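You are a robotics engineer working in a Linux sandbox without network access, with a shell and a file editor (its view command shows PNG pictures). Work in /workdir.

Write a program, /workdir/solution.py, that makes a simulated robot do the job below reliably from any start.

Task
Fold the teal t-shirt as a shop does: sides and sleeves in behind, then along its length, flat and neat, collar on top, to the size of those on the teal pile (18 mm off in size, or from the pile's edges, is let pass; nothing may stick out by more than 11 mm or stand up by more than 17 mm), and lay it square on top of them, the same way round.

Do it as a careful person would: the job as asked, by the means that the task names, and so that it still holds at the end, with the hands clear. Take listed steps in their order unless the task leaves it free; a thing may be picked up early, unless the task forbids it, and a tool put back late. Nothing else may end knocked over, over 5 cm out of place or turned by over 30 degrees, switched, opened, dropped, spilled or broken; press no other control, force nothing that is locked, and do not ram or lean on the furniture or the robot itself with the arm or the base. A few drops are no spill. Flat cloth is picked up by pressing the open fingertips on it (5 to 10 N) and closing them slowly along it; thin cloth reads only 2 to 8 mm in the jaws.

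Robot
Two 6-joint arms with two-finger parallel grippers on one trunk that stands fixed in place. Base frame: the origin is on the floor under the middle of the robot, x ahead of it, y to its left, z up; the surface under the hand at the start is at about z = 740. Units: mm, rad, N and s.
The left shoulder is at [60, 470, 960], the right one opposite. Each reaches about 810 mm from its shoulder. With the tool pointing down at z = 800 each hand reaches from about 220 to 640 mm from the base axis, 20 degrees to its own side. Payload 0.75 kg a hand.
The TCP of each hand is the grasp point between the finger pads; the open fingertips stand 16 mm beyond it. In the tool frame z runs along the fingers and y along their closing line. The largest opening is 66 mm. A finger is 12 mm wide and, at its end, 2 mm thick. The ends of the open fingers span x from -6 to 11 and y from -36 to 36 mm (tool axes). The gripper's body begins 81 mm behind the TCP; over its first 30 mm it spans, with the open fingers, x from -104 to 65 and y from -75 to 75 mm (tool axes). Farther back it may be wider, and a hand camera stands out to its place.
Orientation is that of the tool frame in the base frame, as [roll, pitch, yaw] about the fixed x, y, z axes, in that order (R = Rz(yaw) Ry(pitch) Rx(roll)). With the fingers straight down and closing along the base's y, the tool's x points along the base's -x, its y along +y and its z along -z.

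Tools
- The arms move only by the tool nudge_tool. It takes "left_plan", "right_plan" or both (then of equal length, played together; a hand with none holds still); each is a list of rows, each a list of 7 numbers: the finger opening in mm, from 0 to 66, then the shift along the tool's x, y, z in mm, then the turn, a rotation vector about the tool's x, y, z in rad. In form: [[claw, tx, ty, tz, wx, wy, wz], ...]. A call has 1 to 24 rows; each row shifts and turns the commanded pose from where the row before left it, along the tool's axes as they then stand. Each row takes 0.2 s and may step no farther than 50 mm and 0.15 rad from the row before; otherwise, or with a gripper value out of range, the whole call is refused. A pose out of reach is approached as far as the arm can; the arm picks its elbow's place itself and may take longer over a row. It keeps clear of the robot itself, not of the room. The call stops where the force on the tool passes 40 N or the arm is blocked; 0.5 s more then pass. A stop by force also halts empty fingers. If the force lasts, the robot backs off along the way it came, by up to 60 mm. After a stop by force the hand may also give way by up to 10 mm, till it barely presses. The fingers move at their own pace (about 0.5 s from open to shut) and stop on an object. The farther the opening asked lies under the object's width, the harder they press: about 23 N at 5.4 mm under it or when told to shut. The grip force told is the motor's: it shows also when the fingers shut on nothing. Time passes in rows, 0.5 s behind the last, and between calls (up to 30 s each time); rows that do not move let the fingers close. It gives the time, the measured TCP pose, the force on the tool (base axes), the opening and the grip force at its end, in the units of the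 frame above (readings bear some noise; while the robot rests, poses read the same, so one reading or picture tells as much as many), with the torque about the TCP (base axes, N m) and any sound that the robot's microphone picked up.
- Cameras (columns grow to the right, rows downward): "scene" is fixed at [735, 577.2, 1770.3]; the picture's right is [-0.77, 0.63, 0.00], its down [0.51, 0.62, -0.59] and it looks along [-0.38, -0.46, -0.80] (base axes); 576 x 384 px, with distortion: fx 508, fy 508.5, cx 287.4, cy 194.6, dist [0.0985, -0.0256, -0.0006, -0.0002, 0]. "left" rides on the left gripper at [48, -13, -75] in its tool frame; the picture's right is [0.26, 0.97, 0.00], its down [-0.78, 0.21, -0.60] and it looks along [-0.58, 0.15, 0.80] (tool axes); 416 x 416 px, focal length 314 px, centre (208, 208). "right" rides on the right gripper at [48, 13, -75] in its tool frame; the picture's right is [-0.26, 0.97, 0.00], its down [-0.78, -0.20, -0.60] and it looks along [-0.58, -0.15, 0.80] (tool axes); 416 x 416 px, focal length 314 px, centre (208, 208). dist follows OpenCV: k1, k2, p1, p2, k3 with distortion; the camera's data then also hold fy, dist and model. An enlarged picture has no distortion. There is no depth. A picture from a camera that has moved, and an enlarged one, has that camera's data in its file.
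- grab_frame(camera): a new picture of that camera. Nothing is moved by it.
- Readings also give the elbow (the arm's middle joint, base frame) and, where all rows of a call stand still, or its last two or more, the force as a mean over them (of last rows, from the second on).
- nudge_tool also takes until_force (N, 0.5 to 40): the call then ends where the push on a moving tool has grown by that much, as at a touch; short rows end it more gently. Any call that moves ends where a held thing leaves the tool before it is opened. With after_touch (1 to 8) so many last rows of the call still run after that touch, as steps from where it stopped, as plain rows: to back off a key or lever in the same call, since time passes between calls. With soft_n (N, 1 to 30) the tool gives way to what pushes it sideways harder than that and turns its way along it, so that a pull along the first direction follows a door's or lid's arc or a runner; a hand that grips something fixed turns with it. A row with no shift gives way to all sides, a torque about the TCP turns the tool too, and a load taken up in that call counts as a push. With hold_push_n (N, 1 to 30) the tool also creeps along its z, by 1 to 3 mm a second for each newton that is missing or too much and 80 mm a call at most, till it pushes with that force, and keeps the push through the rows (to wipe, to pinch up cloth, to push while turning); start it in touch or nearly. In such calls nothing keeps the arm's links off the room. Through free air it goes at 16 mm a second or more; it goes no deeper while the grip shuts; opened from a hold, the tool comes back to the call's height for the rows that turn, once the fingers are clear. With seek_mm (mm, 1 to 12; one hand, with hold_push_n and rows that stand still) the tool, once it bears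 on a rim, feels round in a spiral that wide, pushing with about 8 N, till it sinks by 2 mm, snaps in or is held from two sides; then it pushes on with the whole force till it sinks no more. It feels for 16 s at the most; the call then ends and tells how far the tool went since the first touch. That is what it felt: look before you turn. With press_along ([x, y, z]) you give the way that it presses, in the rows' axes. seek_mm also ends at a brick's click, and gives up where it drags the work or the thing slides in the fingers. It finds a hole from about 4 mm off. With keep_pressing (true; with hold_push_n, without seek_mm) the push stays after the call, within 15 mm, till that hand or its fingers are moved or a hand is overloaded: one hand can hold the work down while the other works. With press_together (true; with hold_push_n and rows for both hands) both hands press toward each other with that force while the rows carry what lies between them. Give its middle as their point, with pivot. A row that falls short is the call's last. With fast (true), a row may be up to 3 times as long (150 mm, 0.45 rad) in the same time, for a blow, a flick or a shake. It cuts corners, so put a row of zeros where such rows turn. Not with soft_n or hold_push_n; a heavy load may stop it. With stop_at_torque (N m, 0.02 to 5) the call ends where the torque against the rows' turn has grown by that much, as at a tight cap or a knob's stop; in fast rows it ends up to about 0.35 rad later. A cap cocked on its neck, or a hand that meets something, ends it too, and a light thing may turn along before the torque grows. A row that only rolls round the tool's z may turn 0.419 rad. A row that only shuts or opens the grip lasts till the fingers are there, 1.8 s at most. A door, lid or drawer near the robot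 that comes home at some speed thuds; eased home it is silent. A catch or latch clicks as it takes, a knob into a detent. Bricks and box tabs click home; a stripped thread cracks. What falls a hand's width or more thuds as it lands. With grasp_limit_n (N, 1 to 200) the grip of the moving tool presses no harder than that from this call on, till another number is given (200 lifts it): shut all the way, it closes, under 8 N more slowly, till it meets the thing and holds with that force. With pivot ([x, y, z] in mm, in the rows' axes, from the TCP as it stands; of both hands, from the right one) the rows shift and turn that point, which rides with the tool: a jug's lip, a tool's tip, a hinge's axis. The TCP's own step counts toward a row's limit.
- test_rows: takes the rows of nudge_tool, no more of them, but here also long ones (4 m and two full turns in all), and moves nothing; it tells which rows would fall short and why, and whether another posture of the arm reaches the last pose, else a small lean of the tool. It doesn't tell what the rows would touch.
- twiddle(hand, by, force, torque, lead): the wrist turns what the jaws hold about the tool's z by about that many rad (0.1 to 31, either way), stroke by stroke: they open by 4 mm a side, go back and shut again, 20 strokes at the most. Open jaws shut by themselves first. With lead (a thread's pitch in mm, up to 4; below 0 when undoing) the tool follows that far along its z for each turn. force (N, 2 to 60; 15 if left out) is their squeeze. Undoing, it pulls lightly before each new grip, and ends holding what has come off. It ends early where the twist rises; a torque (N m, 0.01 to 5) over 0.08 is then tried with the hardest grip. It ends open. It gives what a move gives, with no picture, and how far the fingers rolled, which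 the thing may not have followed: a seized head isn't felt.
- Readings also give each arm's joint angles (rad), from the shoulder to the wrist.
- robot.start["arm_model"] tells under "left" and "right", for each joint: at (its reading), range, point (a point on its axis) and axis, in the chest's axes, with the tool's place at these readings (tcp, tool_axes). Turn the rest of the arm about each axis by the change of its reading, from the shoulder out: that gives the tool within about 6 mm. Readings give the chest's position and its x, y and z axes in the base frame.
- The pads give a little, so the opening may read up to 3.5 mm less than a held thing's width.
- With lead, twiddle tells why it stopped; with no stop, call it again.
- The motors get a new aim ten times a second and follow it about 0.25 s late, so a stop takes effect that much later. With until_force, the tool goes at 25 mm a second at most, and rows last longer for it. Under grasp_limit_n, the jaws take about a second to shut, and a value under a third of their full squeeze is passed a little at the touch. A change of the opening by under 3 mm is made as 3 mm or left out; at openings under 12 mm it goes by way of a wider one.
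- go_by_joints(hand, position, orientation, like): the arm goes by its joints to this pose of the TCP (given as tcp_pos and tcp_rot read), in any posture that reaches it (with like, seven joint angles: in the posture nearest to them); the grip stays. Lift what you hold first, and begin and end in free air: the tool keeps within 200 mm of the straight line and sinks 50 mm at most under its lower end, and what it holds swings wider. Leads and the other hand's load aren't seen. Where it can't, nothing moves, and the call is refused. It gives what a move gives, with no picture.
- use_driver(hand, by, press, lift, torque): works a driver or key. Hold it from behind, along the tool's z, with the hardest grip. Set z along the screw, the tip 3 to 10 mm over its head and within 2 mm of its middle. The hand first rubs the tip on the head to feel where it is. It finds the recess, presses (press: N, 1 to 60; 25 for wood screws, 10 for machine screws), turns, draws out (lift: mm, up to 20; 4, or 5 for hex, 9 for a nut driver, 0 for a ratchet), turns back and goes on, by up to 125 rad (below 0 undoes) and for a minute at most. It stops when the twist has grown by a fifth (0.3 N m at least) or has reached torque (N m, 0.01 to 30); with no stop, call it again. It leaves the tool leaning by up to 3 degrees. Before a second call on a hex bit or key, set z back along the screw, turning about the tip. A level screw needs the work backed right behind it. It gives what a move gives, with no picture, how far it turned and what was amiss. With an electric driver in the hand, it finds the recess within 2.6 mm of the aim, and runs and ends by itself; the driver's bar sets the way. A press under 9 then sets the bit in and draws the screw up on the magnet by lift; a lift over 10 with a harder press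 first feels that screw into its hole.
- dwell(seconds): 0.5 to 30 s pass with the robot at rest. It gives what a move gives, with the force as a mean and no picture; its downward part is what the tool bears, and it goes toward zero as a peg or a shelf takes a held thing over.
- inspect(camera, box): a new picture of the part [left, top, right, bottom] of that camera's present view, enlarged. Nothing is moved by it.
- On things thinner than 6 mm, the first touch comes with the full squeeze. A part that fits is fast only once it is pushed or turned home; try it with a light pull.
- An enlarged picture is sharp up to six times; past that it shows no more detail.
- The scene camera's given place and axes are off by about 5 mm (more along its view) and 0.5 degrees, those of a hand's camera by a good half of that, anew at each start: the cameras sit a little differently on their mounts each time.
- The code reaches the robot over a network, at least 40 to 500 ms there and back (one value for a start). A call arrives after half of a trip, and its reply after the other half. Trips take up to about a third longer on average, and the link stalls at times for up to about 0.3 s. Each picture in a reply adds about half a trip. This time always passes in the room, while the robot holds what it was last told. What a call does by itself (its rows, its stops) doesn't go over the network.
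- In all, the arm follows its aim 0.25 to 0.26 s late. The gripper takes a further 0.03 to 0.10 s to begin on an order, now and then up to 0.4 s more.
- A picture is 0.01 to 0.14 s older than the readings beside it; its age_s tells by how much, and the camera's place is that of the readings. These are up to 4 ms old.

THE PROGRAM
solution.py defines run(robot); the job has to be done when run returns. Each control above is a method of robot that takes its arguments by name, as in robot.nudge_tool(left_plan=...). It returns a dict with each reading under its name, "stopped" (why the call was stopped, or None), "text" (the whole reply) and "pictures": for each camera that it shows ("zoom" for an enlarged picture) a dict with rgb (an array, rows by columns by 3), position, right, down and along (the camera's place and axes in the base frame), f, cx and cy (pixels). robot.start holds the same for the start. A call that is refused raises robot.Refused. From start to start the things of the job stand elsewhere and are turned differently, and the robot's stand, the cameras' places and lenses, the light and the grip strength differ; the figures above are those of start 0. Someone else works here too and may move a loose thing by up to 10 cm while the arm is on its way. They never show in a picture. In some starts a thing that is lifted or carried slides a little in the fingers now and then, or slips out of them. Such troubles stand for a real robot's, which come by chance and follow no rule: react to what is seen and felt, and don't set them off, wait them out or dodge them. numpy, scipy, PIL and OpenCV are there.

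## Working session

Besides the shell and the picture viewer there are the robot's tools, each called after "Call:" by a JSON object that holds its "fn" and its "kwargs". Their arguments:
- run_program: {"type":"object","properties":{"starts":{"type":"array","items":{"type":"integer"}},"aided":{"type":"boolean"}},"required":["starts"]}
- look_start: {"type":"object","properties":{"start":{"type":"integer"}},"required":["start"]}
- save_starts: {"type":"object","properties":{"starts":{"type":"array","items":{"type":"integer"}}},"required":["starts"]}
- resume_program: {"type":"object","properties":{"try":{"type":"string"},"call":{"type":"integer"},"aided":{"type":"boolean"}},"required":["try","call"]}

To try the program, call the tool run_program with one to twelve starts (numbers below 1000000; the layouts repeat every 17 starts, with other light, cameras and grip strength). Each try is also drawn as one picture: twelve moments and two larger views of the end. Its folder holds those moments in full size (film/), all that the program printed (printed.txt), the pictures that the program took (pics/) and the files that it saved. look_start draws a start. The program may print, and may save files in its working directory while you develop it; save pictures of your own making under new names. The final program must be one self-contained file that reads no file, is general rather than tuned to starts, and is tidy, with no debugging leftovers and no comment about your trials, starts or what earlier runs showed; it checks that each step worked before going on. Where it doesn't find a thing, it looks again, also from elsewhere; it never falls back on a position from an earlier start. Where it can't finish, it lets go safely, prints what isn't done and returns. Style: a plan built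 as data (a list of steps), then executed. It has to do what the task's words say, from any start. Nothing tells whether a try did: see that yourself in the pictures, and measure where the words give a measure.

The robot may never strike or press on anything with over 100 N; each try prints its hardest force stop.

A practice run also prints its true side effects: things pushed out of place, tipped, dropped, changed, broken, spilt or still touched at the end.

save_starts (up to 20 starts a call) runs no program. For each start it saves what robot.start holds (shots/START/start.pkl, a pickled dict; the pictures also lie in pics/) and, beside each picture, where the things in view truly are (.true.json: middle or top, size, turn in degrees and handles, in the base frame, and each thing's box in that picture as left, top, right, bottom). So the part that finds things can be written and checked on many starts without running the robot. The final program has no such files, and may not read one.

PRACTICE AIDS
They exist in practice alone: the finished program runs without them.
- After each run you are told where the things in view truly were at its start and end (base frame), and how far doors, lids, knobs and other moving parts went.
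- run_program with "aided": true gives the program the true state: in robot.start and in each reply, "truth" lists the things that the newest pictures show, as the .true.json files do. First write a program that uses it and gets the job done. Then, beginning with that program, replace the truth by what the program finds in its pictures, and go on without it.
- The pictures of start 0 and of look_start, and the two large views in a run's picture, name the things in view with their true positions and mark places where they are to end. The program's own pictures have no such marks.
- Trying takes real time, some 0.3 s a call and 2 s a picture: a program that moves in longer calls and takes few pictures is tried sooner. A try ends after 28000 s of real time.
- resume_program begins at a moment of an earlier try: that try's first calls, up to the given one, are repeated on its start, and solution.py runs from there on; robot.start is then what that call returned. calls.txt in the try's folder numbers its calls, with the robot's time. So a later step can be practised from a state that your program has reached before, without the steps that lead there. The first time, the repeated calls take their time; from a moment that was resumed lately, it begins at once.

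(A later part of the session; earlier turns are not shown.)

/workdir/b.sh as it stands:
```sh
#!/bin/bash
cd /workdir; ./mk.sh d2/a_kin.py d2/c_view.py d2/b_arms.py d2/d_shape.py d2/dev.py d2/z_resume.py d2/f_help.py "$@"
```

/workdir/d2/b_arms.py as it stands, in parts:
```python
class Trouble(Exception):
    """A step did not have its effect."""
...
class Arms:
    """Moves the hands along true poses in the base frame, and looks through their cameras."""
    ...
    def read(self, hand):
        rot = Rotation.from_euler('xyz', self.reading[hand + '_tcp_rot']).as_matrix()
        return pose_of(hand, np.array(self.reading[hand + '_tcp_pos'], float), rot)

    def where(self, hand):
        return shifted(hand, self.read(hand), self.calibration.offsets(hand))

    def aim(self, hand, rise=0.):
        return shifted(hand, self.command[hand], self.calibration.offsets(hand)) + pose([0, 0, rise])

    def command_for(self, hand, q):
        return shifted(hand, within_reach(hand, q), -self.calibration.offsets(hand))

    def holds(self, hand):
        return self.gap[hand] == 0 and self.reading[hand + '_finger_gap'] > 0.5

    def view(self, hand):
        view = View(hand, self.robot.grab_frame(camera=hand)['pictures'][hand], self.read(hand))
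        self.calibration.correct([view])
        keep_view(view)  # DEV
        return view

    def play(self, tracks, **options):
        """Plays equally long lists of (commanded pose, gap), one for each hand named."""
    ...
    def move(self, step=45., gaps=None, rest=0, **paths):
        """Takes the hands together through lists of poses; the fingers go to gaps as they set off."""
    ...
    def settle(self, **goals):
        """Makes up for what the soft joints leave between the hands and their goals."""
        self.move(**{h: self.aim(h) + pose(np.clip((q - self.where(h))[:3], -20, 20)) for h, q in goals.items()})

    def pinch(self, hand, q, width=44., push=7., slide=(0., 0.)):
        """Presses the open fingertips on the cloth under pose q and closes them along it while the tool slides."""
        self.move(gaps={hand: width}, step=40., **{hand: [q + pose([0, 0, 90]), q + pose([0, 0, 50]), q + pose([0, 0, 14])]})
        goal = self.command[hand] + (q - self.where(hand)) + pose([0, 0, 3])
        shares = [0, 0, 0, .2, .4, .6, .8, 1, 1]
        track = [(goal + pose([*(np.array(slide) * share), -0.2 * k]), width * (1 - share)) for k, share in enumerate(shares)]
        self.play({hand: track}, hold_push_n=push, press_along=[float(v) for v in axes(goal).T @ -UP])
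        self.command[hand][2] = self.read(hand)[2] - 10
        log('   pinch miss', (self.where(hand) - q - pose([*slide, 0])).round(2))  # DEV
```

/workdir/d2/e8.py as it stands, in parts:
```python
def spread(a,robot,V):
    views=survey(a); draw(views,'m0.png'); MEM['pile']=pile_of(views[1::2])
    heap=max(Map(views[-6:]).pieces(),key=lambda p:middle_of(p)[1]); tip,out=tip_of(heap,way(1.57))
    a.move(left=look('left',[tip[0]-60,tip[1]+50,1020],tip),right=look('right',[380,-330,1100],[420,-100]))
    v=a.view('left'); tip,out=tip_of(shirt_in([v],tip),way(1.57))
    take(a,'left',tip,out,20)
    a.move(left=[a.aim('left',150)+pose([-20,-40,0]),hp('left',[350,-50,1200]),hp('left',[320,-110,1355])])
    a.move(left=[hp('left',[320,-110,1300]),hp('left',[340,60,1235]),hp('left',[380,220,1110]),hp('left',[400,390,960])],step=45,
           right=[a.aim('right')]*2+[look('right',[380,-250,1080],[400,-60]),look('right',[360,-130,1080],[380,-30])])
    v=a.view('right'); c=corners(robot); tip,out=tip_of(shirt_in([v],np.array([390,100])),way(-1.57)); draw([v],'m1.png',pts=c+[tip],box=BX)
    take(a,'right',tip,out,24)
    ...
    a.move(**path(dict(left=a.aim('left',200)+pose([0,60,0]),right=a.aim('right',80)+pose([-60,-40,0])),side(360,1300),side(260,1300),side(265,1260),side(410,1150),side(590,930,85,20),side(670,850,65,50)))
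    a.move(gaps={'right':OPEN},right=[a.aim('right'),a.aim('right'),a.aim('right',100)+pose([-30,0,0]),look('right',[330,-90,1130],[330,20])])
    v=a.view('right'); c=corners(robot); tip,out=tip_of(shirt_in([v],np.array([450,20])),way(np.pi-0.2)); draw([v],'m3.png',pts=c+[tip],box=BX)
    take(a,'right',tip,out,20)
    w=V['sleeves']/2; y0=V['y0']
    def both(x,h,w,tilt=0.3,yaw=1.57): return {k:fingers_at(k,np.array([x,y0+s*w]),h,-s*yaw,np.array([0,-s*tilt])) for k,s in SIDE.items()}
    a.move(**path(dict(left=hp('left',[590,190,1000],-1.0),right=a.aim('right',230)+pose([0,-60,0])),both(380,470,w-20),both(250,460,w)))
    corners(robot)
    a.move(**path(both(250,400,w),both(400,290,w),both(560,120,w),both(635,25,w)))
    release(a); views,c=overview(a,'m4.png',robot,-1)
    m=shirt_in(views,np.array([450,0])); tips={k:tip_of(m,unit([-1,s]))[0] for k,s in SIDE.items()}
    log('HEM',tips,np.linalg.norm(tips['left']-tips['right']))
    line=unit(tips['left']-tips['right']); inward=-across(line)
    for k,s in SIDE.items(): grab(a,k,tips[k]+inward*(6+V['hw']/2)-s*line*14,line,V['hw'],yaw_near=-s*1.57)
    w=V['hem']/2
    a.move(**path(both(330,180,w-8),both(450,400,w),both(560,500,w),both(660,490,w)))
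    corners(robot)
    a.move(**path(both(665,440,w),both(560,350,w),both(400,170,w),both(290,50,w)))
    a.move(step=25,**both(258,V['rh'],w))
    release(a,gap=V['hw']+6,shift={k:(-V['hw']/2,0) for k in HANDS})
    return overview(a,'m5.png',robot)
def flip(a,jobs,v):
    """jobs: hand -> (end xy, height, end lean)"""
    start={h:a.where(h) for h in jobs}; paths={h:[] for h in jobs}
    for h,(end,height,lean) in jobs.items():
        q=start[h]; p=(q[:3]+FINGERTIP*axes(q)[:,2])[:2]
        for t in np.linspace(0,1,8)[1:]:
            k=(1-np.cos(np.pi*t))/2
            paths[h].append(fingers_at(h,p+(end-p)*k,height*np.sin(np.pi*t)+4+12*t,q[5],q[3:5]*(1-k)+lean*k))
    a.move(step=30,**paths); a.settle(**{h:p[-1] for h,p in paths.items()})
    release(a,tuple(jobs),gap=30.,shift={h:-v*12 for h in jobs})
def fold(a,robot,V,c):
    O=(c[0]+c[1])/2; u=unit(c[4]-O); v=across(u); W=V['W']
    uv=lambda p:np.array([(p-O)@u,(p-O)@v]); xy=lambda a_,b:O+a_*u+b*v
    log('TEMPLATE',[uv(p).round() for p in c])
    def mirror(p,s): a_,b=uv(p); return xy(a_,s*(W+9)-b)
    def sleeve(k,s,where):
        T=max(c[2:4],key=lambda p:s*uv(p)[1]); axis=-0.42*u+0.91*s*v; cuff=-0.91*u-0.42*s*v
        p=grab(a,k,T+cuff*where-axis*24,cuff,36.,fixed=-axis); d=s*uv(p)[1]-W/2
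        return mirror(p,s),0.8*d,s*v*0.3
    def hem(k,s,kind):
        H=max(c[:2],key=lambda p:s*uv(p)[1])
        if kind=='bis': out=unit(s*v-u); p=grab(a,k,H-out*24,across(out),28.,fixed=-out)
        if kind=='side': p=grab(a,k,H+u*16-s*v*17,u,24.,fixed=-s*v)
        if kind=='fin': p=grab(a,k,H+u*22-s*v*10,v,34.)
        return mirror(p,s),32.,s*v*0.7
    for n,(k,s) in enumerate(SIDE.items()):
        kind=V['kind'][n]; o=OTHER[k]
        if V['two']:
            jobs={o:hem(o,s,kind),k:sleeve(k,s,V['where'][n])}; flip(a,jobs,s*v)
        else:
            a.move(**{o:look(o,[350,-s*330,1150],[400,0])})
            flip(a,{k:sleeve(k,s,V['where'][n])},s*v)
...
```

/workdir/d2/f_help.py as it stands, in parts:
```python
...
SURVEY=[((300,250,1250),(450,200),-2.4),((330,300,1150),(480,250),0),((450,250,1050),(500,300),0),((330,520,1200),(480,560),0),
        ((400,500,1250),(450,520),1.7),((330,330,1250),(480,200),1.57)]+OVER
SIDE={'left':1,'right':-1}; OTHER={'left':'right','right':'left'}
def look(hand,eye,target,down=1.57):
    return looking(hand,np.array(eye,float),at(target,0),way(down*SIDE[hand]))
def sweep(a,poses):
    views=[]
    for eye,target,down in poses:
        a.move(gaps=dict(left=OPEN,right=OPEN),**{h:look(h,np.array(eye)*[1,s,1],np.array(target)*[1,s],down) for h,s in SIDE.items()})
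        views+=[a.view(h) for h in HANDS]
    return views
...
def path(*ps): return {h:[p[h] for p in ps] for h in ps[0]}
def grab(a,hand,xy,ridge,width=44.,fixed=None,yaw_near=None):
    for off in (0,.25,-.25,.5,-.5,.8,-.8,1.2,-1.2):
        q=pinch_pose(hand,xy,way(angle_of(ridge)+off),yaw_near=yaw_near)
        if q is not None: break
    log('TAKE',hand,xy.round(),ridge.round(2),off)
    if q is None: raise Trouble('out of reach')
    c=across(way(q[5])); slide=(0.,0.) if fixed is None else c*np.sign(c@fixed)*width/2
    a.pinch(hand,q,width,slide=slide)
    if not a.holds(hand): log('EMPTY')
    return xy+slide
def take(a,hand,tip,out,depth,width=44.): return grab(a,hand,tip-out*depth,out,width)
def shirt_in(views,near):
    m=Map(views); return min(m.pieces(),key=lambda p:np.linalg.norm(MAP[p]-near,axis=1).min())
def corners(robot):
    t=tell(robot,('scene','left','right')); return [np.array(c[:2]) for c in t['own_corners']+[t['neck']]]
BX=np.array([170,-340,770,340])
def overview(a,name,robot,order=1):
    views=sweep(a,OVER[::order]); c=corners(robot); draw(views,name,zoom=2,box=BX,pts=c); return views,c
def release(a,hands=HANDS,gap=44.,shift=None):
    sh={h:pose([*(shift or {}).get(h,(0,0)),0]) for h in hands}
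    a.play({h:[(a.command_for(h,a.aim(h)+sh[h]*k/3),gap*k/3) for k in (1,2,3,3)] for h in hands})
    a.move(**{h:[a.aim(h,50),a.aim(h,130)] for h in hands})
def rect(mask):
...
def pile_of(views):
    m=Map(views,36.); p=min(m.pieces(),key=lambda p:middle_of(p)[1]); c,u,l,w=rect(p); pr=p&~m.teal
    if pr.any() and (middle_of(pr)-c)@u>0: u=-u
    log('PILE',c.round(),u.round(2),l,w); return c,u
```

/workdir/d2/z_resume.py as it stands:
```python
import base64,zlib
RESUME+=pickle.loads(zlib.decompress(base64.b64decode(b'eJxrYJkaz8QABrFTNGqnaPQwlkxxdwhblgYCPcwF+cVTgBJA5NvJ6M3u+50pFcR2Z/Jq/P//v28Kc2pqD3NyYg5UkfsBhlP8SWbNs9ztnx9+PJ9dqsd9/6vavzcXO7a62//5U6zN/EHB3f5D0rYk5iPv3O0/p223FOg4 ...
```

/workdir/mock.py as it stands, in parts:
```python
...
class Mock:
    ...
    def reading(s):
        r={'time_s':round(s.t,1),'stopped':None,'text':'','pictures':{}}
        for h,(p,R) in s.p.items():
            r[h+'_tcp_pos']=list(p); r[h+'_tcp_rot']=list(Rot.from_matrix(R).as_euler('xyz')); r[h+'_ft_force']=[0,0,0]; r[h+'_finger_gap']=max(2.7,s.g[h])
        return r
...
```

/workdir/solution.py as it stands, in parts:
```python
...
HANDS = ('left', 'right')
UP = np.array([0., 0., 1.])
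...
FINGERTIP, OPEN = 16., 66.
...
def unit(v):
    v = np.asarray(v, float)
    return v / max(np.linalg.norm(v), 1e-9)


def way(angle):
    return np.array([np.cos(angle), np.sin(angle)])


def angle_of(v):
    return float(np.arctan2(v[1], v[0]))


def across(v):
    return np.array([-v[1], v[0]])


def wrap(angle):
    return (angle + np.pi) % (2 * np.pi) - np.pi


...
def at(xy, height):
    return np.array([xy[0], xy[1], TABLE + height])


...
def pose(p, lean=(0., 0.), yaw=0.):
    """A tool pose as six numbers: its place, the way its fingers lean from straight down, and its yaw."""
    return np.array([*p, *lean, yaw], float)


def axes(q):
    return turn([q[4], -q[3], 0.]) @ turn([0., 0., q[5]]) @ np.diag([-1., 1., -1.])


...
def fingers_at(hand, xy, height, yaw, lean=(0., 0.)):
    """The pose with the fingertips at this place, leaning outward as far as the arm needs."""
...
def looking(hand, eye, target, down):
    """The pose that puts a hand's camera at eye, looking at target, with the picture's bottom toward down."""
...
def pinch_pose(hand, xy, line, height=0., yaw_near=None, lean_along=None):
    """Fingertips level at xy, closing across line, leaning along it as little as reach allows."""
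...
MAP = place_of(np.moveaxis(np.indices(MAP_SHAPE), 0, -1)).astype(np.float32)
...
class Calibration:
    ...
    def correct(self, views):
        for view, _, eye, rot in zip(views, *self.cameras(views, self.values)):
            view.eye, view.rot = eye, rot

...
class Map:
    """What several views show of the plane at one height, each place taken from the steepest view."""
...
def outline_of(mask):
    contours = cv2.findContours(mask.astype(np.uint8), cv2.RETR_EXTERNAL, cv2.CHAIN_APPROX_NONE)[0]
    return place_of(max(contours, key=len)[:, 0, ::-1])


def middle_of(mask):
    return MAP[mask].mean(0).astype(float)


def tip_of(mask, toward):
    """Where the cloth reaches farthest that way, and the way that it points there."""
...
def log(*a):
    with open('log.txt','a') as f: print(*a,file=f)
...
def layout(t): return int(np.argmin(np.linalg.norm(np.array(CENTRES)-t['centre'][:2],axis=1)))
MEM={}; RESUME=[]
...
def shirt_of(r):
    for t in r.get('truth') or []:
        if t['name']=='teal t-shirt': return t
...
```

View /tmp/a.png

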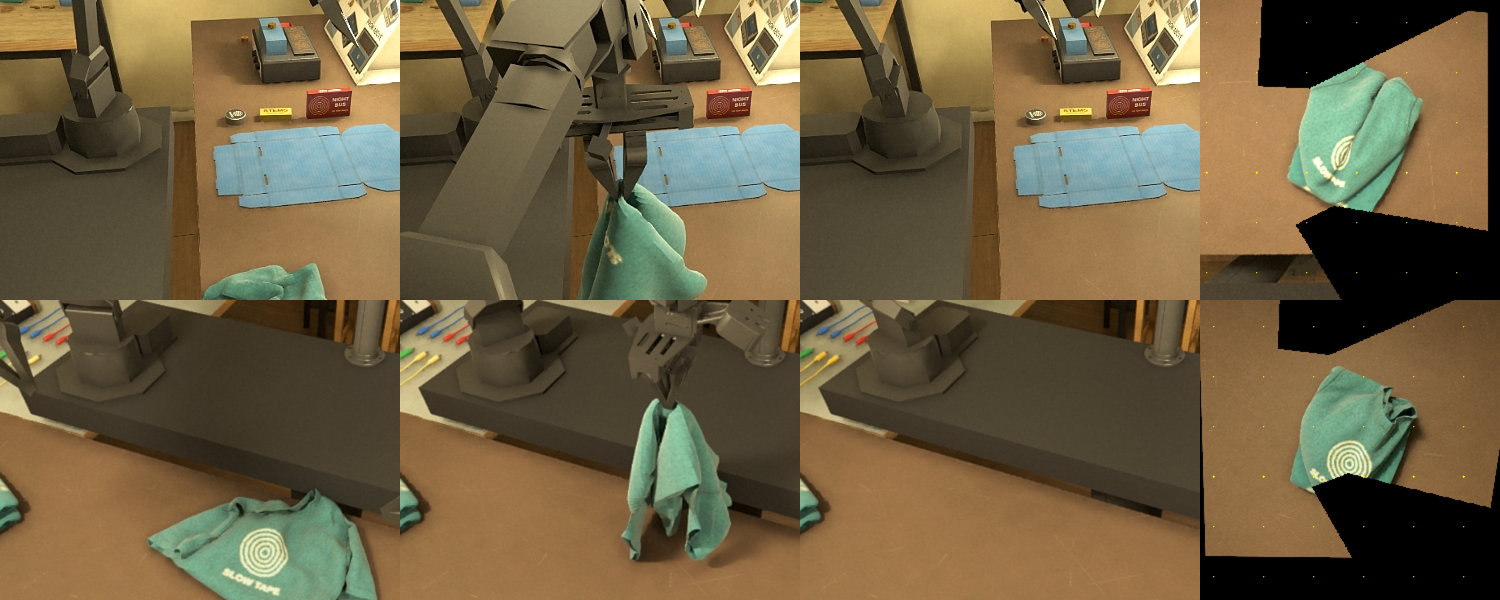

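```bash
cd /workdir; grep -h "^ t\|TAKE" runs/012_start16/log.txt | awk '{printf "%s ", ($1=="TAKE"? "T":$2)}' | cut -c1-500; echo; python3 - <<'E'
p='d2/b_arms.py'; s=open(p).read()
s=s[:s.index("    def pinch(")]+'''    def pinch(self, width, push=7., **poses):
        """Presses the open fingertips on the cloth under the poses and closes them along it."""
        self.move(gaps=dict.fromkeys(poses, width), **{h: [q + pose([0, 0, 75]), q + pose([0, 0, 16])] for h, q in poses.items()})
        goals = {h: self.command[h] + (q - self.where(h)) * [1, 1, 1, 0, 0, 0] + pose([0, 0, 3]) for h, q in poses.items()}
        down = unit(sum(axes(goal).T @ -UP for goal in goals.values()))
        self.play({h: [(goal, width * share) for share in (1, 1, 1, 0.7, 0.35, 0)] for h, goal in goals.items()},
                  hold_push_n=push, press_along=[float(v) for v in down])
        for hand in poses:
            self.command[hand][2] = self.read(hand)[2] - 10
            log('   pinch miss', (self.where(hand) - poses[hand]).round(2), self.reading['text'][:300] if len(poses) > 1 else '')  # DEV

'''
s=s.replace("""        self.calibration.correct([view])
""","""        self.calibration.correct([view])
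        lag = (self.read(hand) - self.command[hand])[:3]
        self.command[hand][:3] += lag - np.clip(lag, -10, 10)
""")
open(p,'w').write(s)
p='d2/f_help.py'; s=open(p).read()
a=s.index("def grab("); b=s.index("def take(")
s=s[:a]+'''def grip(hand,xy,ridge,yaw_near=None,height=0.):
    for off in (0,.25,-.25,.5,-.5,.8,-.8,1.2,-1.2):
        q=pinch_pose(hand,xy,way(angle_of(ridge)+off),height,yaw_near=yaw_near)
        if q is not None: break
    log('TAKE',hand,xy.round(),ridge.round(2),off)
    if q is None: raise Trouble('out of reach')
    return q
def leaning(hand,xy,yaw,lean,height=0.):
    q=pose(at(xy,height),way(yaw)*lean,yaw); q[:3]-=FINGERTIP*axes(q)[:,2]; log('TAKE',hand,xy.round(),yaw,lean); return q
def grab(a,hand,xy,ridge,width=44.,yaw_near=None):
    a.pinch(width,**{hand:grip(hand,xy,ridge,yaw_near)})
    if not a.holds(hand): log('EMPTY')
    return xy
'''+s[b:]
s=s.replace("a.move(**{h:[a.aim(h,50),a.aim(h,130)] for h in hands})","a.move(**{h:[a.aim(h,40),a.aim(h,125)] for h in hands})")
s+='''def side_line(mask,O,u,s,lo,hi):
    P=outline_of(mask)-O; pu,pv=P@u,P@across(u)*s
    U=np.arange(lo,hi,8.); E=np.array([pv[np.abs(pu-x)<4].max() if (np.abs(pu-x)<4).any() else np.nan for x in U]); k=~np.isnan(E)
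    return U[k],E[k]*s
def frame_of(mask):
    c=middle_of(mask); u=np.array([1.,0.])
    for _ in range(3):
        O=c+u*np.percentile((MAP[mask]-c)@u,1)
        F=[np.polyfit(*side_line(mask,O,u,s,60,260),1) for s in (1,-1)]; f=(F[0]+F[1])/2
        c=O+u*160+across(u)*np.polyval(f,160); u=way(angle_of(u)+np.arctan(f[0]))
    return c-u*160,u,np.polyval(F[0]-F[1],160)
'''
open(p,'w').write(s)
s=open('d2/e8.py').read(); s=s[:s.index("    line=unit(tips")]
s=s.replace("    heap=max(","""    if V['push']:
        pc,pu=MEM['pile']; d=-across(pu); at_=lambda t,h:fingers_at('right',pc+d*t,h,angle_of(pu))
        a.move(gaps=dict(right=0.),right=[at_(-150,150),at_(-150,9)]); q=at_(-85,9); c=a.command['right']; g=a.command_for('right',q)
        try: a.play({'right':[(c+(g-c)*k/8,0.) for k in range(1,9)]},until_force=15)
        except Trouble as e: print(e)
        a.move(gaps=dict(right=0.),right=[at_(-150,12),at_(-150,200)]); MEM['pile']=pile_of(sweep(a,SURVEY[3:5])[1::2])
    heap=max(""")
s=s.replace("    corners(robot)\n    a.move(**path(both(250,400,w)","    a.move(**path(both(250,400,w)").replace("both(635,25,w)","both(625,25,w)")
s+='''    line=unit(tips['left']-tips['right']); inward=-across(line)
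    qs={k:grip(k,tips[k]+inward*V['hd']-s*line*14,line,-s*1.57) for k,s in SIDE.items()}
    if V['both']: a.pinch(V['hw'],**qs)
    else: [a.pinch(V['hw'],**{k:q}) for k,q in qs.items()]
    w=V['hem']/2
    a.move(**path(both(340,170,w-4),both(480,380,w),both(620,490,w),both(725,480,w)),rest=1)
    a.move(**path(both(700,440,w),both(560,325,w),both(400,165,w),both(275,35,w)))
    a.move(step=25,**both(250,6,w))
    release(a,gap=V['hw']+6,shift={k:(-V['hw']/2,0) for k in HANDS})
    return overview(a,'m5.png',robot)[0]
def flip(a,jobs,out,gap=30.):
    """jobs: hand -> (end xy, height, end lean, end yaw)"""
    start={h:a.where(h) for h in jobs}; paths={h:[] for h in jobs}
    for h,(end,height,lean,yaw) in jobs.items():
        q=start[h]; p=(q[:3]+FINGERTIP*axes(q)[:,2])[:2]; yaw=q[5] if yaw is None else yaw
        for t in np.linspace(0,1,8)[1:]:
            k=(1-np.cos(np.pi*t))/2
            paths[h].append(fingers_at(h,p+(end-p)*k,height*np.sin(np.pi*t)+6+10*t,q[5]+(yaw-q[5])*k,q[3:5]*(1-k)+lean*k))
    a.move(step=35,**paths); a.settle(**{h:p[-1] for h,p in paths.items()})
    release(a,tuple(jobs),gap=gap,shift={h:-out*gap/2 for h in jobs})
def fold(a,robot,V,views):
    m=shirt_in(views,np.array([450,0])); O,u,W0=frame_of(m); W=V['W']; log('FRAME',O,u,W0)
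    for n,(k,s) in enumerate(SIDE.items()):
        o=OTHER[k]
        if n:
            m=shirt_in(views,np.array([450,0])); f=np.polyfit(*side_line(m,O,u,s,60,260),1); c=O+u*160+across(u)*(np.polyval(f,160)-s*W0/2); u=way(angle_of(u)+np.arctan(f[0])); O=c-u*160
        v=s*across(u); xy=lambda x,y:O+x*u+y*v; ang=angle_of(u)
        U,E=side_line(m,O,u,s,310,420); E=E*s; us=U[E>E.max()-10].mean(); es=E.max()-3
        H=tip_of(m,unit(v-u))[0]; uh,eh=(H-O)@u,(H-O)@v
        (ch,wh),(cs,ws)=V['hemgrip'][n],V['sleevegrip'][n]; log('SIDE',us,es,uh,eh,ch,wh,cs,ws)
        def sleeve():
            grab(a,k,xy(us,es-cs),u,ws,ang); vm=es-cs-ws/2
            return xy(us,W+7-vm),0.8*(vm-W/2),v*V['lean'],None
        vm=W0/2-ch-wh/2
        if V['two']:
            out=unit(v-u); grab(a,o,H-out*(ch+8),across(out),wh,ang+s*0.78)
            j=sleeve(); flip(a,{o:(xy(uh+16,W+7-vm-4),34.,v*0.6,ang-s*0.3),k:j},v)
        else:
            a.move(**{o:look(o,[350,-s*330,1150],[400,0])})
            flip(a,{k:sleeve()},v)
            a.move(gaps={k:OPEN},**{k:look(k,[340,s*200,1200],[330,s*100])}); w=a.view(k); draw([w],f'f{n}a.png',zoom=2,box=BX)
            H=tip_of(shirt_in([w],H),unit(v-u))[0]; uh,eh=(H-O)@u,(H-O)@v
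            grab(a,k,xy(uh+18,eh-ch),u,wh,ang); flip(a,{k:(xy(uh+18,W+7-vm),34.,v*V['lean'],None)},v)
        views,c=overview(a,f'f{n}.png',robot)
    return views
def finish(a,robot,V,views):
    m=shirt_in(views,np.array([450,0])); O,u,W=frame_of(m); v=across(u); pu=(MAP[m]-O)@u; Ln=np.percentile(pu,99.7)+3; log('STRIP',O,u,W,Ln)
    chest=V['chest']; jobs={}; qs={}
    for k,s in SIDE.items():
        e=np.clip(np.median(side_line(m,O,u,s,10,50)[1]*s)-16,78,110); qs[k]=leaning(k,O+u*20+v*s*e,angle_of(u)-s*np.pi/2,0.45)
        end=2*(Ln-chest)-16-36; jobs[k]=(O+u*end+v*s*e,0.42*(end-36),-v*s*0.45,None)
    if V['both']: a.pinch(32.,**qs)
    else: [a.pinch(32.,**{k:q}) for k,q in qs.items()]
    flip(a,jobs,-u)
    views,c=overview(a,'g0.png',robot)
    m=shirt_in(views,np.array([550,0])); P=MAP[m]-O; lo,hi=np.percentile(P@u,[0.5,99.5]); near=P[P@u<lo+60]@v; r,l=np.percentile(near,[1,99]); mid=(r+l)/2; log('PACKET',lo,hi,r,l)
    xy=lambda x,y:O+x*u+y*v; ang=angle_of(u); pc,pu=MEM['pile']; pv=across(pu); pa=angle_of(pu); C=V['carry']
    a.move(left=looking('left',np.array([330,360,1020.]),[520,0,880],way(2.05)))
    R=lambda p,h,yaw:fingers_at('right',p,h,yaw)
    def snap(name): cv2.imwrite(name,a.view('left').rgb[...,::-1])
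    if C in (0,1,2,4):
        p={0:xy(lo+10,mid),1:xy(lo+24,mid),2:xy(lo+16,mid),4:xy(lo+14,r+14)}[C]
        grab(a,'right',p,{0:v,1:v,2:u,4:unit(v-u)}[C],{0:52.,1:44.,2:66.,4:52.}[C],1.57 if C!=2 else 0.); y0=a.aim('right')[5]
        d=unit(u+0.88*v) if C==4 else u; top=370 if C==4 else 290; half=155 if C==4 else 122
        a.move(step=35,right=[R(p+d*40,100,y0),R(p+d*130,top,y0)]); snap('h0.png')
        e=unit(pu-0.88*pv) if C==4 else pu; y1=y0+wrap(angle_of(e)-angle_of(d))-np.pi
        if y1<-2.6: y1+=2*np.pi
        a.move(step=40,right=[R(pc+e*(half+40),top+35,y1)])
        a.move(step=30,right=[R(pc+e*(half+15),2*half+25,y1),R(pc,half+45,y1),R(pc-e*(half-25),62,y1)]); d=-e
    else:
        p=xy(lo+10,mid) if C==3 else xy((lo+hi)/2-10,r+10); half=122 if C==3 else 107
        grab(a,'right',p,v if C==3 else u,52.,1.57 if C==3 else 0.); y0=a.aim('right')[5]; y1=y0+pa-ang+(np.pi/2 if C==3 else 0); d=-pv
        if C==3: y1-=0; a.move(step=30,right=[R(p-u*60-v*30,35,y0+0.5),R(p-u*90-v*120,45,y0+1.2)])
        H=V['H']; entry=pc-d*(107+30)
        a.move(step=30,right=[R((entry+(p if C==5 else p-u*90-v*120))/2,55,(y0+y1)/2 if C==5 else y1),R(entry,H,y1)]); snap('h0.png')
        a.move(step=30,right=[R(pc-d*30,H,y1),R(pc+d*(half-20),62,y1)])
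    release(a,('right',),shift=dict(right=d*15))
    a.move(gaps=dict(right=OPEN),right=look('right',[pc[0],pc[1]-60,1290],pc+[0,20])); w=a.view('right'); corners(robot); draw([w],'g1.png',50.,zoom=2,box=np.array([*(pc-230),*(pc+230)]))
def run(robot):
    a=Arms(robot); t=shirt_of(robot.start); L=layout(t); MEM['L']=L
    order=[0,1,3,4,5,6,7,9,11,13,15,16]; n=order.index(L); G=[(7,28.),(13,26.),(19,30.)]
    V=dict(y0={7:15,11:25,5:-25,6:-25,15:-40}.get(L,0),sleeves=450,hem=(298,308)[n%2],hw=(30.,36.)[n//6],hd=(16,22)[n//2%2],W=(205,195)[n//3%2],two=n%2==0,both=n%3!=0,
           hemgrip=(G[n//2%3],G[(n//2+1)%3]),sleevegrip=((14,36.),(22,36.))[::1 if n<6 else -1],lean=(0.5,0.)[n//4%2],carry=(0,1,2,5,4,3,1,0,5,2,3,4)[n],H=(90,130)[n//6],push=n in (1,9))
    V['chest']=(236,218,228,240,236,236)[V['carry']]
    log('layout',L,V)
    try: finish(a,robot,V,fold(a,robot,V,spread(a,robot,V)))
    except Trouble as e: print('trouble',e)
'''
open('d2/e9.py','w').write(s)
E
./b.sh d2/e9.py; cat > /tmp/m/t.py <<'E'
import sys; sys.path.insert(0,'/workdir')
import solution as S, mock, os, numpy as np
X,Y=S.MAP[...,0],S.MAP[...,1]
flat=((abs(X-465)<235)&(abs(Y)<169))|((abs(X-590)<55)&(abs(Y)<212)); strip=(abs(X-465)<235)&(abs(Y)<105); pack=(abs(X-580)<120)&(abs(Y)<105)
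tip0=S.tip_of
for st in map(int,sys.argv[1].split(',')):
    if os.path.exists('log.txt'): os.remove('log.txt')
    tips=[((534,273),(0.2,1)),((534,273),(0.2,1)),((370,-30),(-.3,-1)),((370,10),(-1,-.2)),((280,20),(-1,0)),((300,169),(0,0)),((300,-169),(0,0))]
    S.tip_of=lambda m,t:(lambda x:(np.array(x[0],float),S.unit(x[1])))(tips.pop(0)) if tips else tip0(m,t)
    cur=[flat]
    def draw(v,name=None,*a,**k): cur[0]={'f1.png':strip,'g0.png':pack}.get(name,cur[0])
    S.draw=draw; S.Map.pieces=lambda s:cur; S.pile_of=lambda v:(np.array([460.,-520]),S.way(0.5 if st%2 else -0.35))
    S.corners=lambda r:[np.array(p,float) for p in ((235,-150),(235,150),(565,250),(565,-250),(670,0))]
    m=mock.Mock(st,S,None); print(st); S.run(m); print(m.t)
E
cd /tmp/m; python3 t.py 0,1,3,4,5,6,7,9,11,13,15,16 2>&1 | cut -c1-170 | awk '/UNREACH|JUMP/{c++; if(c>3) next} !/UNREACH|JUMP/{c=0} {print}'
```

```text
5.1 10.9 13.3 16.5 21.1 23.9 26.1 28.4 35.5 T 41.5 43.4 51.4 57.1 62.7 64.9 T 71.3 72.3 76.1 81.7 82.7 88.2 T 92.7 96.3 102.0 105.6 111.2 T 116.5 119.5 124.7 129.3 132.1 133.6 139.0 141.6 T 148.7 150.3 158.1 T 163.6 165.0 172.6 177.5 182.1 183.5 185.4 187.0 192.7 195.1 198.2 T 201.6 203.4 205.7 206.7 208.2 209.9 213.0 T 219.5 222.1 224.7 227.5 228.5 230.2 231.9 237.6 240.0 242.5 245.5 T 248.5 250.0 251.9 254.4 255.5 257.0 258.6 261.8 T 266.7 269.3 272.2 273.3 274.9 276.5 280.7 283.1 T 290.4 291.

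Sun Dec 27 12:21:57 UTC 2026
0
255.90000000000012
1
  UNREACH t 235.3 left [680.94  98.59 765.69   0.51  -0.77  -1.57] [-0.42  1.26  0.67 -0.92  0.56  1.79]
  UNREACH t 235.3 left [685.94  98.59 765.69   0.51  -0.77  -1.57] [-0.42  1.3   0.61 -0.88  0.59  1.74]
  UNREACH t 235.3 left [685.94  98.59 765.69   0.51  -0.77  -1.57] [-0.42  1.3   0.61 -0.88  0.59  1.74]
273.20000000000016
3
  UNREACH t 227.4 right [ 599.22 -388.42 1075.7     0.37    0.1     3.19] [ 0.13  0.42  0.98  0.05  1.37 -3.06]
  UNREACH t 227.4 right [ 599.23 -390.43 1075.88    0.49    0.11    3.21] [ 0.13  0.32  1.17  0.05  1.16 -3.08]
  UNREACH t 227.4 right [ 599.23 -392.43 1076.07    0.61    0.12    3.22] [ 0.13  0.24  1.33  0.05  0.95 -3.11]
250.5000000000001
4
264.8000000000001
5
  JUMP t 117.5 right [ 479.49 -179.08 1145.16    0.03    0.32    1.57] [ 0.53  0.37  0.92  0.26  1.65 -0.99] [ 0.5   0.59  0.42  0.28  1.93 -0.94]
242.60000000000016
6
  JUMP t 244.1 right [ 454.33 -524.91  831.23    0.56   -0.22    2.79] [-0.04  0.21  2.24 -0.59  0.28 -2.3 ] [-0.04  0.2   2.33 -1.43  0.19 -1.46]
  JUMP t 244.1 right [ 451.14 -531.53  828.28    0.67   -0.27    2.79] [-0.04  0.2   2.33 -1.43  0.19 -1.46] [-0.05  0.22  2.42 -2.28  0.29 -0.62]
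  UNREACH t 244.1 right [ 419.22 -597.71  798.75    1.8    -0.72    2.79] [-0.3   1.22  2.29 -3.05  2.3   0.01]
262.20000000000016
7
  UNREACH t 215.1 left [680.94  98.59 765.69   0.51  -0.77  -1.57] [-0.42  1.26  0.67 -0.92  0.56  1.79]
  UNREACH t 215.1 left [685.94  98.59 765.69   0.51  -0.77  -1.57] [-0.42  1.3   0.61 -0.88  0.59  1.74]
  UNREACH t 215.1 left [685.94  98.59 765.69   0.51  -0.77  -1.57] [-0.42  1.3   0.61 -0.88  0.59  1.74]
252.80000000000013
9
254.10000000000014
11
231.90000000000012
13
  UNREACH t 278.6 right [ 599.22 -388.42 1075.7     0.37    0.1     3.19] [ 0.13  0.42  0.98  0.05  1.37 -3.06]
  UNREACH t 278.6 right [ 599.23 -390.43 1075.88    0.49    0.11    3.21] [ 0.13  0.32  1.17  0.05  1.16 -3.08]
  UNREACH t 278.6 right [ 599.23 -392.43 1076.07    0.61    0.12    3.22] [ 0.13  0.24  1.33  0.05  0.95 -3.11]
301.7000000000001
15
  JUMP t 224.8 right [ 380.84 -154.81  797.41    0.46    0.3     2.98] [ 0.83  0.42  2.04 -0.46  0.26 -1.7 ] [ 0.83  0.41  2.11 -0.96  0.16 -1.22]
  JUMP t 224.8 right [ 380.71 -158.67  797.01    0.53    0.35    3.  ] [ 0.83  0.41  2.11 -0.96  0.16 -1.22] [ 0.84  0.4   2.18 -1.96  0.16 -0.25]
  UNREACH t 224.8 right [ 377.62 -251.49  787.44    1.64    1.05    3.55] [ 0.63  1.26  2.23 -3.06  2.3   0.19]
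251.60000000000014
16
264.60000000000014
```

```bash
cd /workdir; cat b.sh; wc -l d2/*; cat d2/a_kin.py d2/b_arms.py
```

```text
#!/bin/bash
cd /workdir; ./mk.sh d2/a_kin.py d2/c_view.py d2/b_arms.py d2/d_shape.py d2/dev.py d2/z_resume.py d2/f_help.py "$@"
  152 d2/a_kin.py
   99 d2/b_arms.py
  195 d2/c_view.py
   18 d2/d_shape.py
   48 d2/dev.py
   43 d2/e5.py
   50 d2/e6.py
   31 d2/e7.py
  103 d2/e8.py
  123 d2/e9.py
   63 d2/f_help.py
    2 d2/z_resume.py
  927 total
import numpy as np
import cv2
from scipy import ndimage, optimize
from scipy.spatial.transform import Rotation

HANDS = ('left', 'right')
UP = np.array([0., 0., 1.])
TABLE = 740.
SHOULDER = {'left': np.array([60., 470., 960.]), 'right': np.array([60., -470., 960.])}
UPPER_ARM, FOREARM, WRIST, BEND = 305.85, 300., 199.7, 0.196
LIMITS = np.array([[-2.95, 2.95], [-1.7, 1.21], [0.55, 3.], [-2.3, 2.3], [0.15, 2.1], [-2.9, 2.9]])
FINGERTIP, OPEN = 16., 66.
CAMERA = {'left': (np.array([48., -13., -75.]), np.array([[.26, .97, 0.], [-.78, .21, -.6], [-.58, .15, .8]]).T),
          'right': (np.array([48., 13., -75.]), np.array([[-.26, .97, 0.], [-.78, -.2, -.6], [-.58, -.15, .8]]).T)}


def unit(v):
    v = np.asarray(v, float)
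    return v / max(np.linalg.norm(v), 1e-9)


def way(angle):
    return np.array([np.cos(angle), np.sin(angle)])


def angle_of(v):
    return float(np.arctan2(v[1], v[0]))


def across(v):
    return np.array([-v[1], v[0]])


def wrap(angle):
    return (angle + np.pi) % (2 * np.pi) - np.pi


def turn(vector):
    return Rotation.from_rotvec(vector).as_matrix()


def at(xy, height):
    return np.array([xy[0], xy[1], TABLE + height])


def azimuth(hand, p):
    return angle_of(np.asarray(p[:2]) - SHOULDER[hand][:2])


def pose(p, lean=(0., 0.), yaw=0.):
    """A tool pose as six numbers: its place, the way its fingers lean from straight down, and its yaw."""
    return np.array([*p, *lean, yaw], float)


def axes(q):
    return turn([q[4], -q[3], 0.]) @ turn([0., 0., q[5]]) @ np.diag([-1., 1., -1.])


def pose_of(hand, p, rot):
    z = rot[:, 2]
    lean = unit(z[:2]) * np.arccos(np.clip(-z[2], -1, 1))
    y = turn([lean[1], -lean[0], 0.]).T @ rot[:, 1]
    ahead = azimuth(hand, p - WRIST * z)
    return pose(p, lean, ahead + wrap(angle_of(y) - np.pi / 2 - ahead))


def joints(hand, q):
    """The arm's joint angles at a pose, or None beyond its reach."""
    rot = axes(q)
    w = q[:3] - rot[:, 2] * WRIST - SHOULDER[hand]
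    d = np.linalg.norm(w)
    if not 60 < d < UPPER_ARM + FOREARM - 0.5:
        return None
    rise = np.arctan2(w[2], np.hypot(w[0], w[1]))
    upper = rise + np.arccos((UPPER_ARM ** 2 + d * d - FOREARM ** 2) / (2 * UPPER_ARM * d))
    fore = rise - np.arccos((FOREARM ** 2 + d * d - UPPER_ARM ** 2) / (2 * FOREARM * d))
    m = (turn([0., 0., angle_of(w)]) @ turn([0., -fore, 0.])).T @ rot @ np.array([[0, 0, -1.], [0, 1, 0], [1, 0, 0]])
    wrist = np.arctan2(m[1, 0], -m[2, 0]), np.arccos(np.clip(m[0, 0], -1, 1)), np.arctan2(m[0, 1], m[0, 2])
    return np.array([angle_of(w), np.pi / 2 - upper - BEND, upper + BEND - fore, *wrist])


def tool_at(shoulder, j):
    """The TCP's place and axes at these joint angles; takes one posture or many."""
    base, upper, fore = j[..., 0], j[..., 1] + BEND, j[..., 1] + j[..., 2] - np.pi / 2
    out = UPPER_ARM * np.sin(upper) + FOREARM * np.cos(fore)
    wrist = np.stack([out * np.cos(base), out * np.sin(base), UPPER_ARM * np.cos(upper) - FOREARM * np.sin(fore)], -1)
    rot = (Rotation.from_euler('ZY', np.stack([base, fore], -1)) * Rotation.from_euler('XYX', j[..., 3:])).as_matrix()
    rot = rot @ np.array([[0, 0, 1.], [0, 1, 0], [-1, 0, 0]])
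    return shoulder + wrist + WRIST * rot[..., 2], rot


def shifted(hand, q, offsets):
    """The pose that the tool has if the joints stand off by these angles."""
    j = joints(hand, q)
    if j is None:
        return q
    moved = pose_of(hand, *tool_at(SHOULDER[hand], j + offsets))
    moved[5] = q[5] + wrap(moved[5] - q[5])
    return moved


def reaches(hand, q):
    j = joints(hand, q)
    return j is not None and np.minimum(j - LIMITS[:, 0], LIMITS[:, 1] - j).min() > 0


def within_reach(hand, q):
    """The pose, leaning outward as far as the arm needs to get there."""
    outward = way(azimuth(hand, q))
    for extra in np.arange(0., 2.2, 0.02):
        leaning = pose(q[:3], q[3:5] + extra * outward, q[5])
        if reaches(hand, leaning):
            return leaning
    return q


def fingers_at(hand, xy, height, yaw, lean=(0., 0.)):
    """The pose with the fingertips at this place, leaning outward as far as the arm needs."""
    outward = way(azimuth(hand, xy))
    for extra in np.arange(0., 2.2, 0.02):
        q = pose(at(xy, height), lean + extra * outward, yaw)
        q[:3] -= FINGERTIP * axes(q)[:, 2]
        if reaches(hand, q):
            break
    return q


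def looking(hand, eye, target, down):
    """The pose that puts a hand's camera at eye, looking at target, with the picture's bottom toward down."""
    along = unit(np.asarray(target, float) - eye)
    down = np.append(down, 0.)
    down = unit(down - along * (down @ along))
    u, _, v = np.linalg.svd(CAMERA[hand][1])
    rot = np.column_stack([np.cross(down, along), down, along]) @ (u @ v).T
    return pose_of(hand, np.asarray(eye, float) - rot @ CAMERA[hand][0], rot)


def pinch_pose(hand, xy, line, height=0., yaw_near=None, lean_along=None):
    """Fingertips level at xy, closing across line, leaning along it as little as reach allows."""
    ahead = azimuth(hand, xy)
    near = ahead if yaw_near is None else yaw_near
    yaws = sorted((ahead + wrap(angle_of(line) + k * np.pi - ahead) for k in (0, 1)), key=lambda a: abs(a - near))
    for tilt in np.arange(0., 0.9, 0.05):
        for yaw in yaws:
            for lean in (tilt, -tilt) if tilt < 0.56 else (tilt,):
                q = pose(at(xy, height), way(yaw) * lean, yaw)
                q[:3] -= FINGERTIP * axes(q)[:, 2]
                if reaches(hand, q + pose([0, 0, 60])) and reaches(hand, q + pose([0, 0, -15])):
                    return q
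    return None


class Trouble(Exception):
    """A step did not have its effect."""


def twist(a, b):
    return 20 * Rotation.from_matrix(axes(a).T @ axes(a + (b - a) / 20)).magnitude()


def apart(a, b):
    return np.linalg.norm((a - b)[:3]) + 200 * Rotation.from_matrix(axes(a).T @ axes(b)).magnitude()


class Arms:
    """Moves the hands along true poses in the base frame, and looks through their cameras."""

    def __init__(self, robot):
        self.robot, self.reading, self.calibration = robot, robot.start, Calibration()
        self.command = {h: self.read(h) for h in HANDS}
        self.gap = {h: OPEN if self.reading[h + '_finger_gap'] > 15 else 0. for h in HANDS}

    def read(self, hand):
        rot = Rotation.from_euler('xyz', self.reading[hand + '_tcp_rot']).as_matrix()
        return pose_of(hand, np.array(self.reading[hand + '_tcp_pos'], float), rot)

    def where(self, hand):
        return shifted(hand, self.read(hand), self.calibration.offsets(hand))

    def aim(self, hand, rise=0.):
        return shifted(hand, self.command[hand], self.calibration.offsets(hand)) + pose([0, 0, rise])

    def command_for(self, hand, q):
        return shifted(hand, within_reach(hand, q), -self.calibration.offsets(hand))

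    def holds(self, hand):
        return self.gap[hand] == 0 and self.reading[hand + '_finger_gap'] > 0.5

    def view(self, hand):
        view = View(hand, self.robot.grab_frame(camera=hand)['pictures'][hand], self.read(hand))
        self.calibration.correct([view])
        lag = (self.read(hand) - self.command[hand])[:3]
        self.command[hand][:3] += lag - np.clip(lag, -10, 10)
        keep_view(view)  # DEV
        return view

    def play(self, tracks, **options):
        """Plays equally long lists of (commanded pose, gap), one for each hand named."""
        count, done, short = len(next(iter(tracks.values()))), 0, 0
        while done < count:
            size, plans = min(24, count - done), {}
            for hand, track in tracks.items():
                before, rows = self.command[hand], []
                for q, gap in track[done:done + size]:
                    rot = axes(before)
                    rows.append([float(v) for v in (gap, *(rot.T @ (q - before)[:3]),
                                                    *Rotation.from_matrix(rot.T @ axes(q)).as_rotvec())])
                    before = q
                plans[hand + '_plan'] = rows
            self.reading = self.robot.nudge_tool(**plans, **options)
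            off = [max(apart(self.read(h), track[done + k][0]) for h, track in tracks.items()) for k in range(size)]
            last = size - 1 if off[-1] < 60 else int(np.argmin(off))
            for hand, track in tracks.items():
                self.command[hand], self.gap[hand] = track[done + last][0].copy(), track[done + last][1]
            note_move(self, tracks, off[-1])  # DEV
            short += off[-1] >= 60
            if self.reading['stopped'] or short > 2:
                self.command.update({h: self.read(h) for h in tracks})
                raise Trouble(self.reading['stopped'] or 'a hand fell short of its aim')
            done += last + 1

    def move(self, step=45., gaps=None, rest=0, **paths):
        """Takes the hands together through lists of poses; the fingers go to gaps as they set off."""
        gaps = {h: (gaps or {}).get(h, self.gap[h]) for h in paths}
        paths = {h: [self.aim(h)] + list(np.atleast_2d(p)) for h, p in paths.items()}
        tracks = {h: [(self.command[h], gaps[h])] for h in paths}
        for leg in range(len(next(iter(paths.values()))) - 1):
            ends = {h: (p[leg], p[leg + 1]) for h, p in paths.items()}
            count = 1 + int(max(max(np.linalg.norm((b - a)[:3]) / step, twist(a, b) / 0.125) for a, b in ends.values()))
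            for k in range(1, count + 1):
                pairs = {h: (tracks[h][-1][0], self.command_for(h, a + (b - a) * k / count)) for h, (a, b) in ends.items()}
                parts = 1 + int(max(max(np.linalg.norm((b - a)[:3]) / 49, twist(a, b) / 0.142) for a, b in pairs.values()))
                for hand, (a, b) in pairs.items():
                    tracks[hand] += [(a + (b - a) * i / parts, gaps[hand]) for i in range(1, parts + 1)]
        self.play({h: track[1:] + track[-1:] * rest for h, track in tracks.items()})

    def settle(self, **goals):
        """Makes up for what the soft joints leave between the hands and their goals."""
        self.move(**{h: self.aim(h) + pose(np.clip((q - self.where(h))[:3], -20, 20)) for h, q in goals.items()})

    def pinch(self, width, push=7., **poses):
        """Presses the open fingertips on the cloth under the poses and closes them along it."""
        self.move(gaps=dict.fromkeys(poses, width), **{h: [q + pose([0, 0, 75]), q + pose([0, 0, 16])] for h, q in poses.items()})
        goals = {h: self.command[h] + (q - self.where(h)) * [1, 1, 1, 0, 0, 0] + pose([0, 0, 3]) for h, q in poses.items()}
        down = unit(sum(axes(goal).T @ -UP for goal in goals.values()))
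        self.play({h: [(goal, width * share) for share in (1, 1, 1, 0.7, 0.35, 0)] for h, goal in goals.items()},
                  hold_push_n=push, press_along=[float(v) for v in down])
        for hand in poses:
            self.command[hand][2] = self.read(hand)[2] - 10
            log('   pinch miss', (self.where(hand) - poses[hand]).round(2), self.reading['text'][:300] if len(poses) > 1 else '')  # DEV
```

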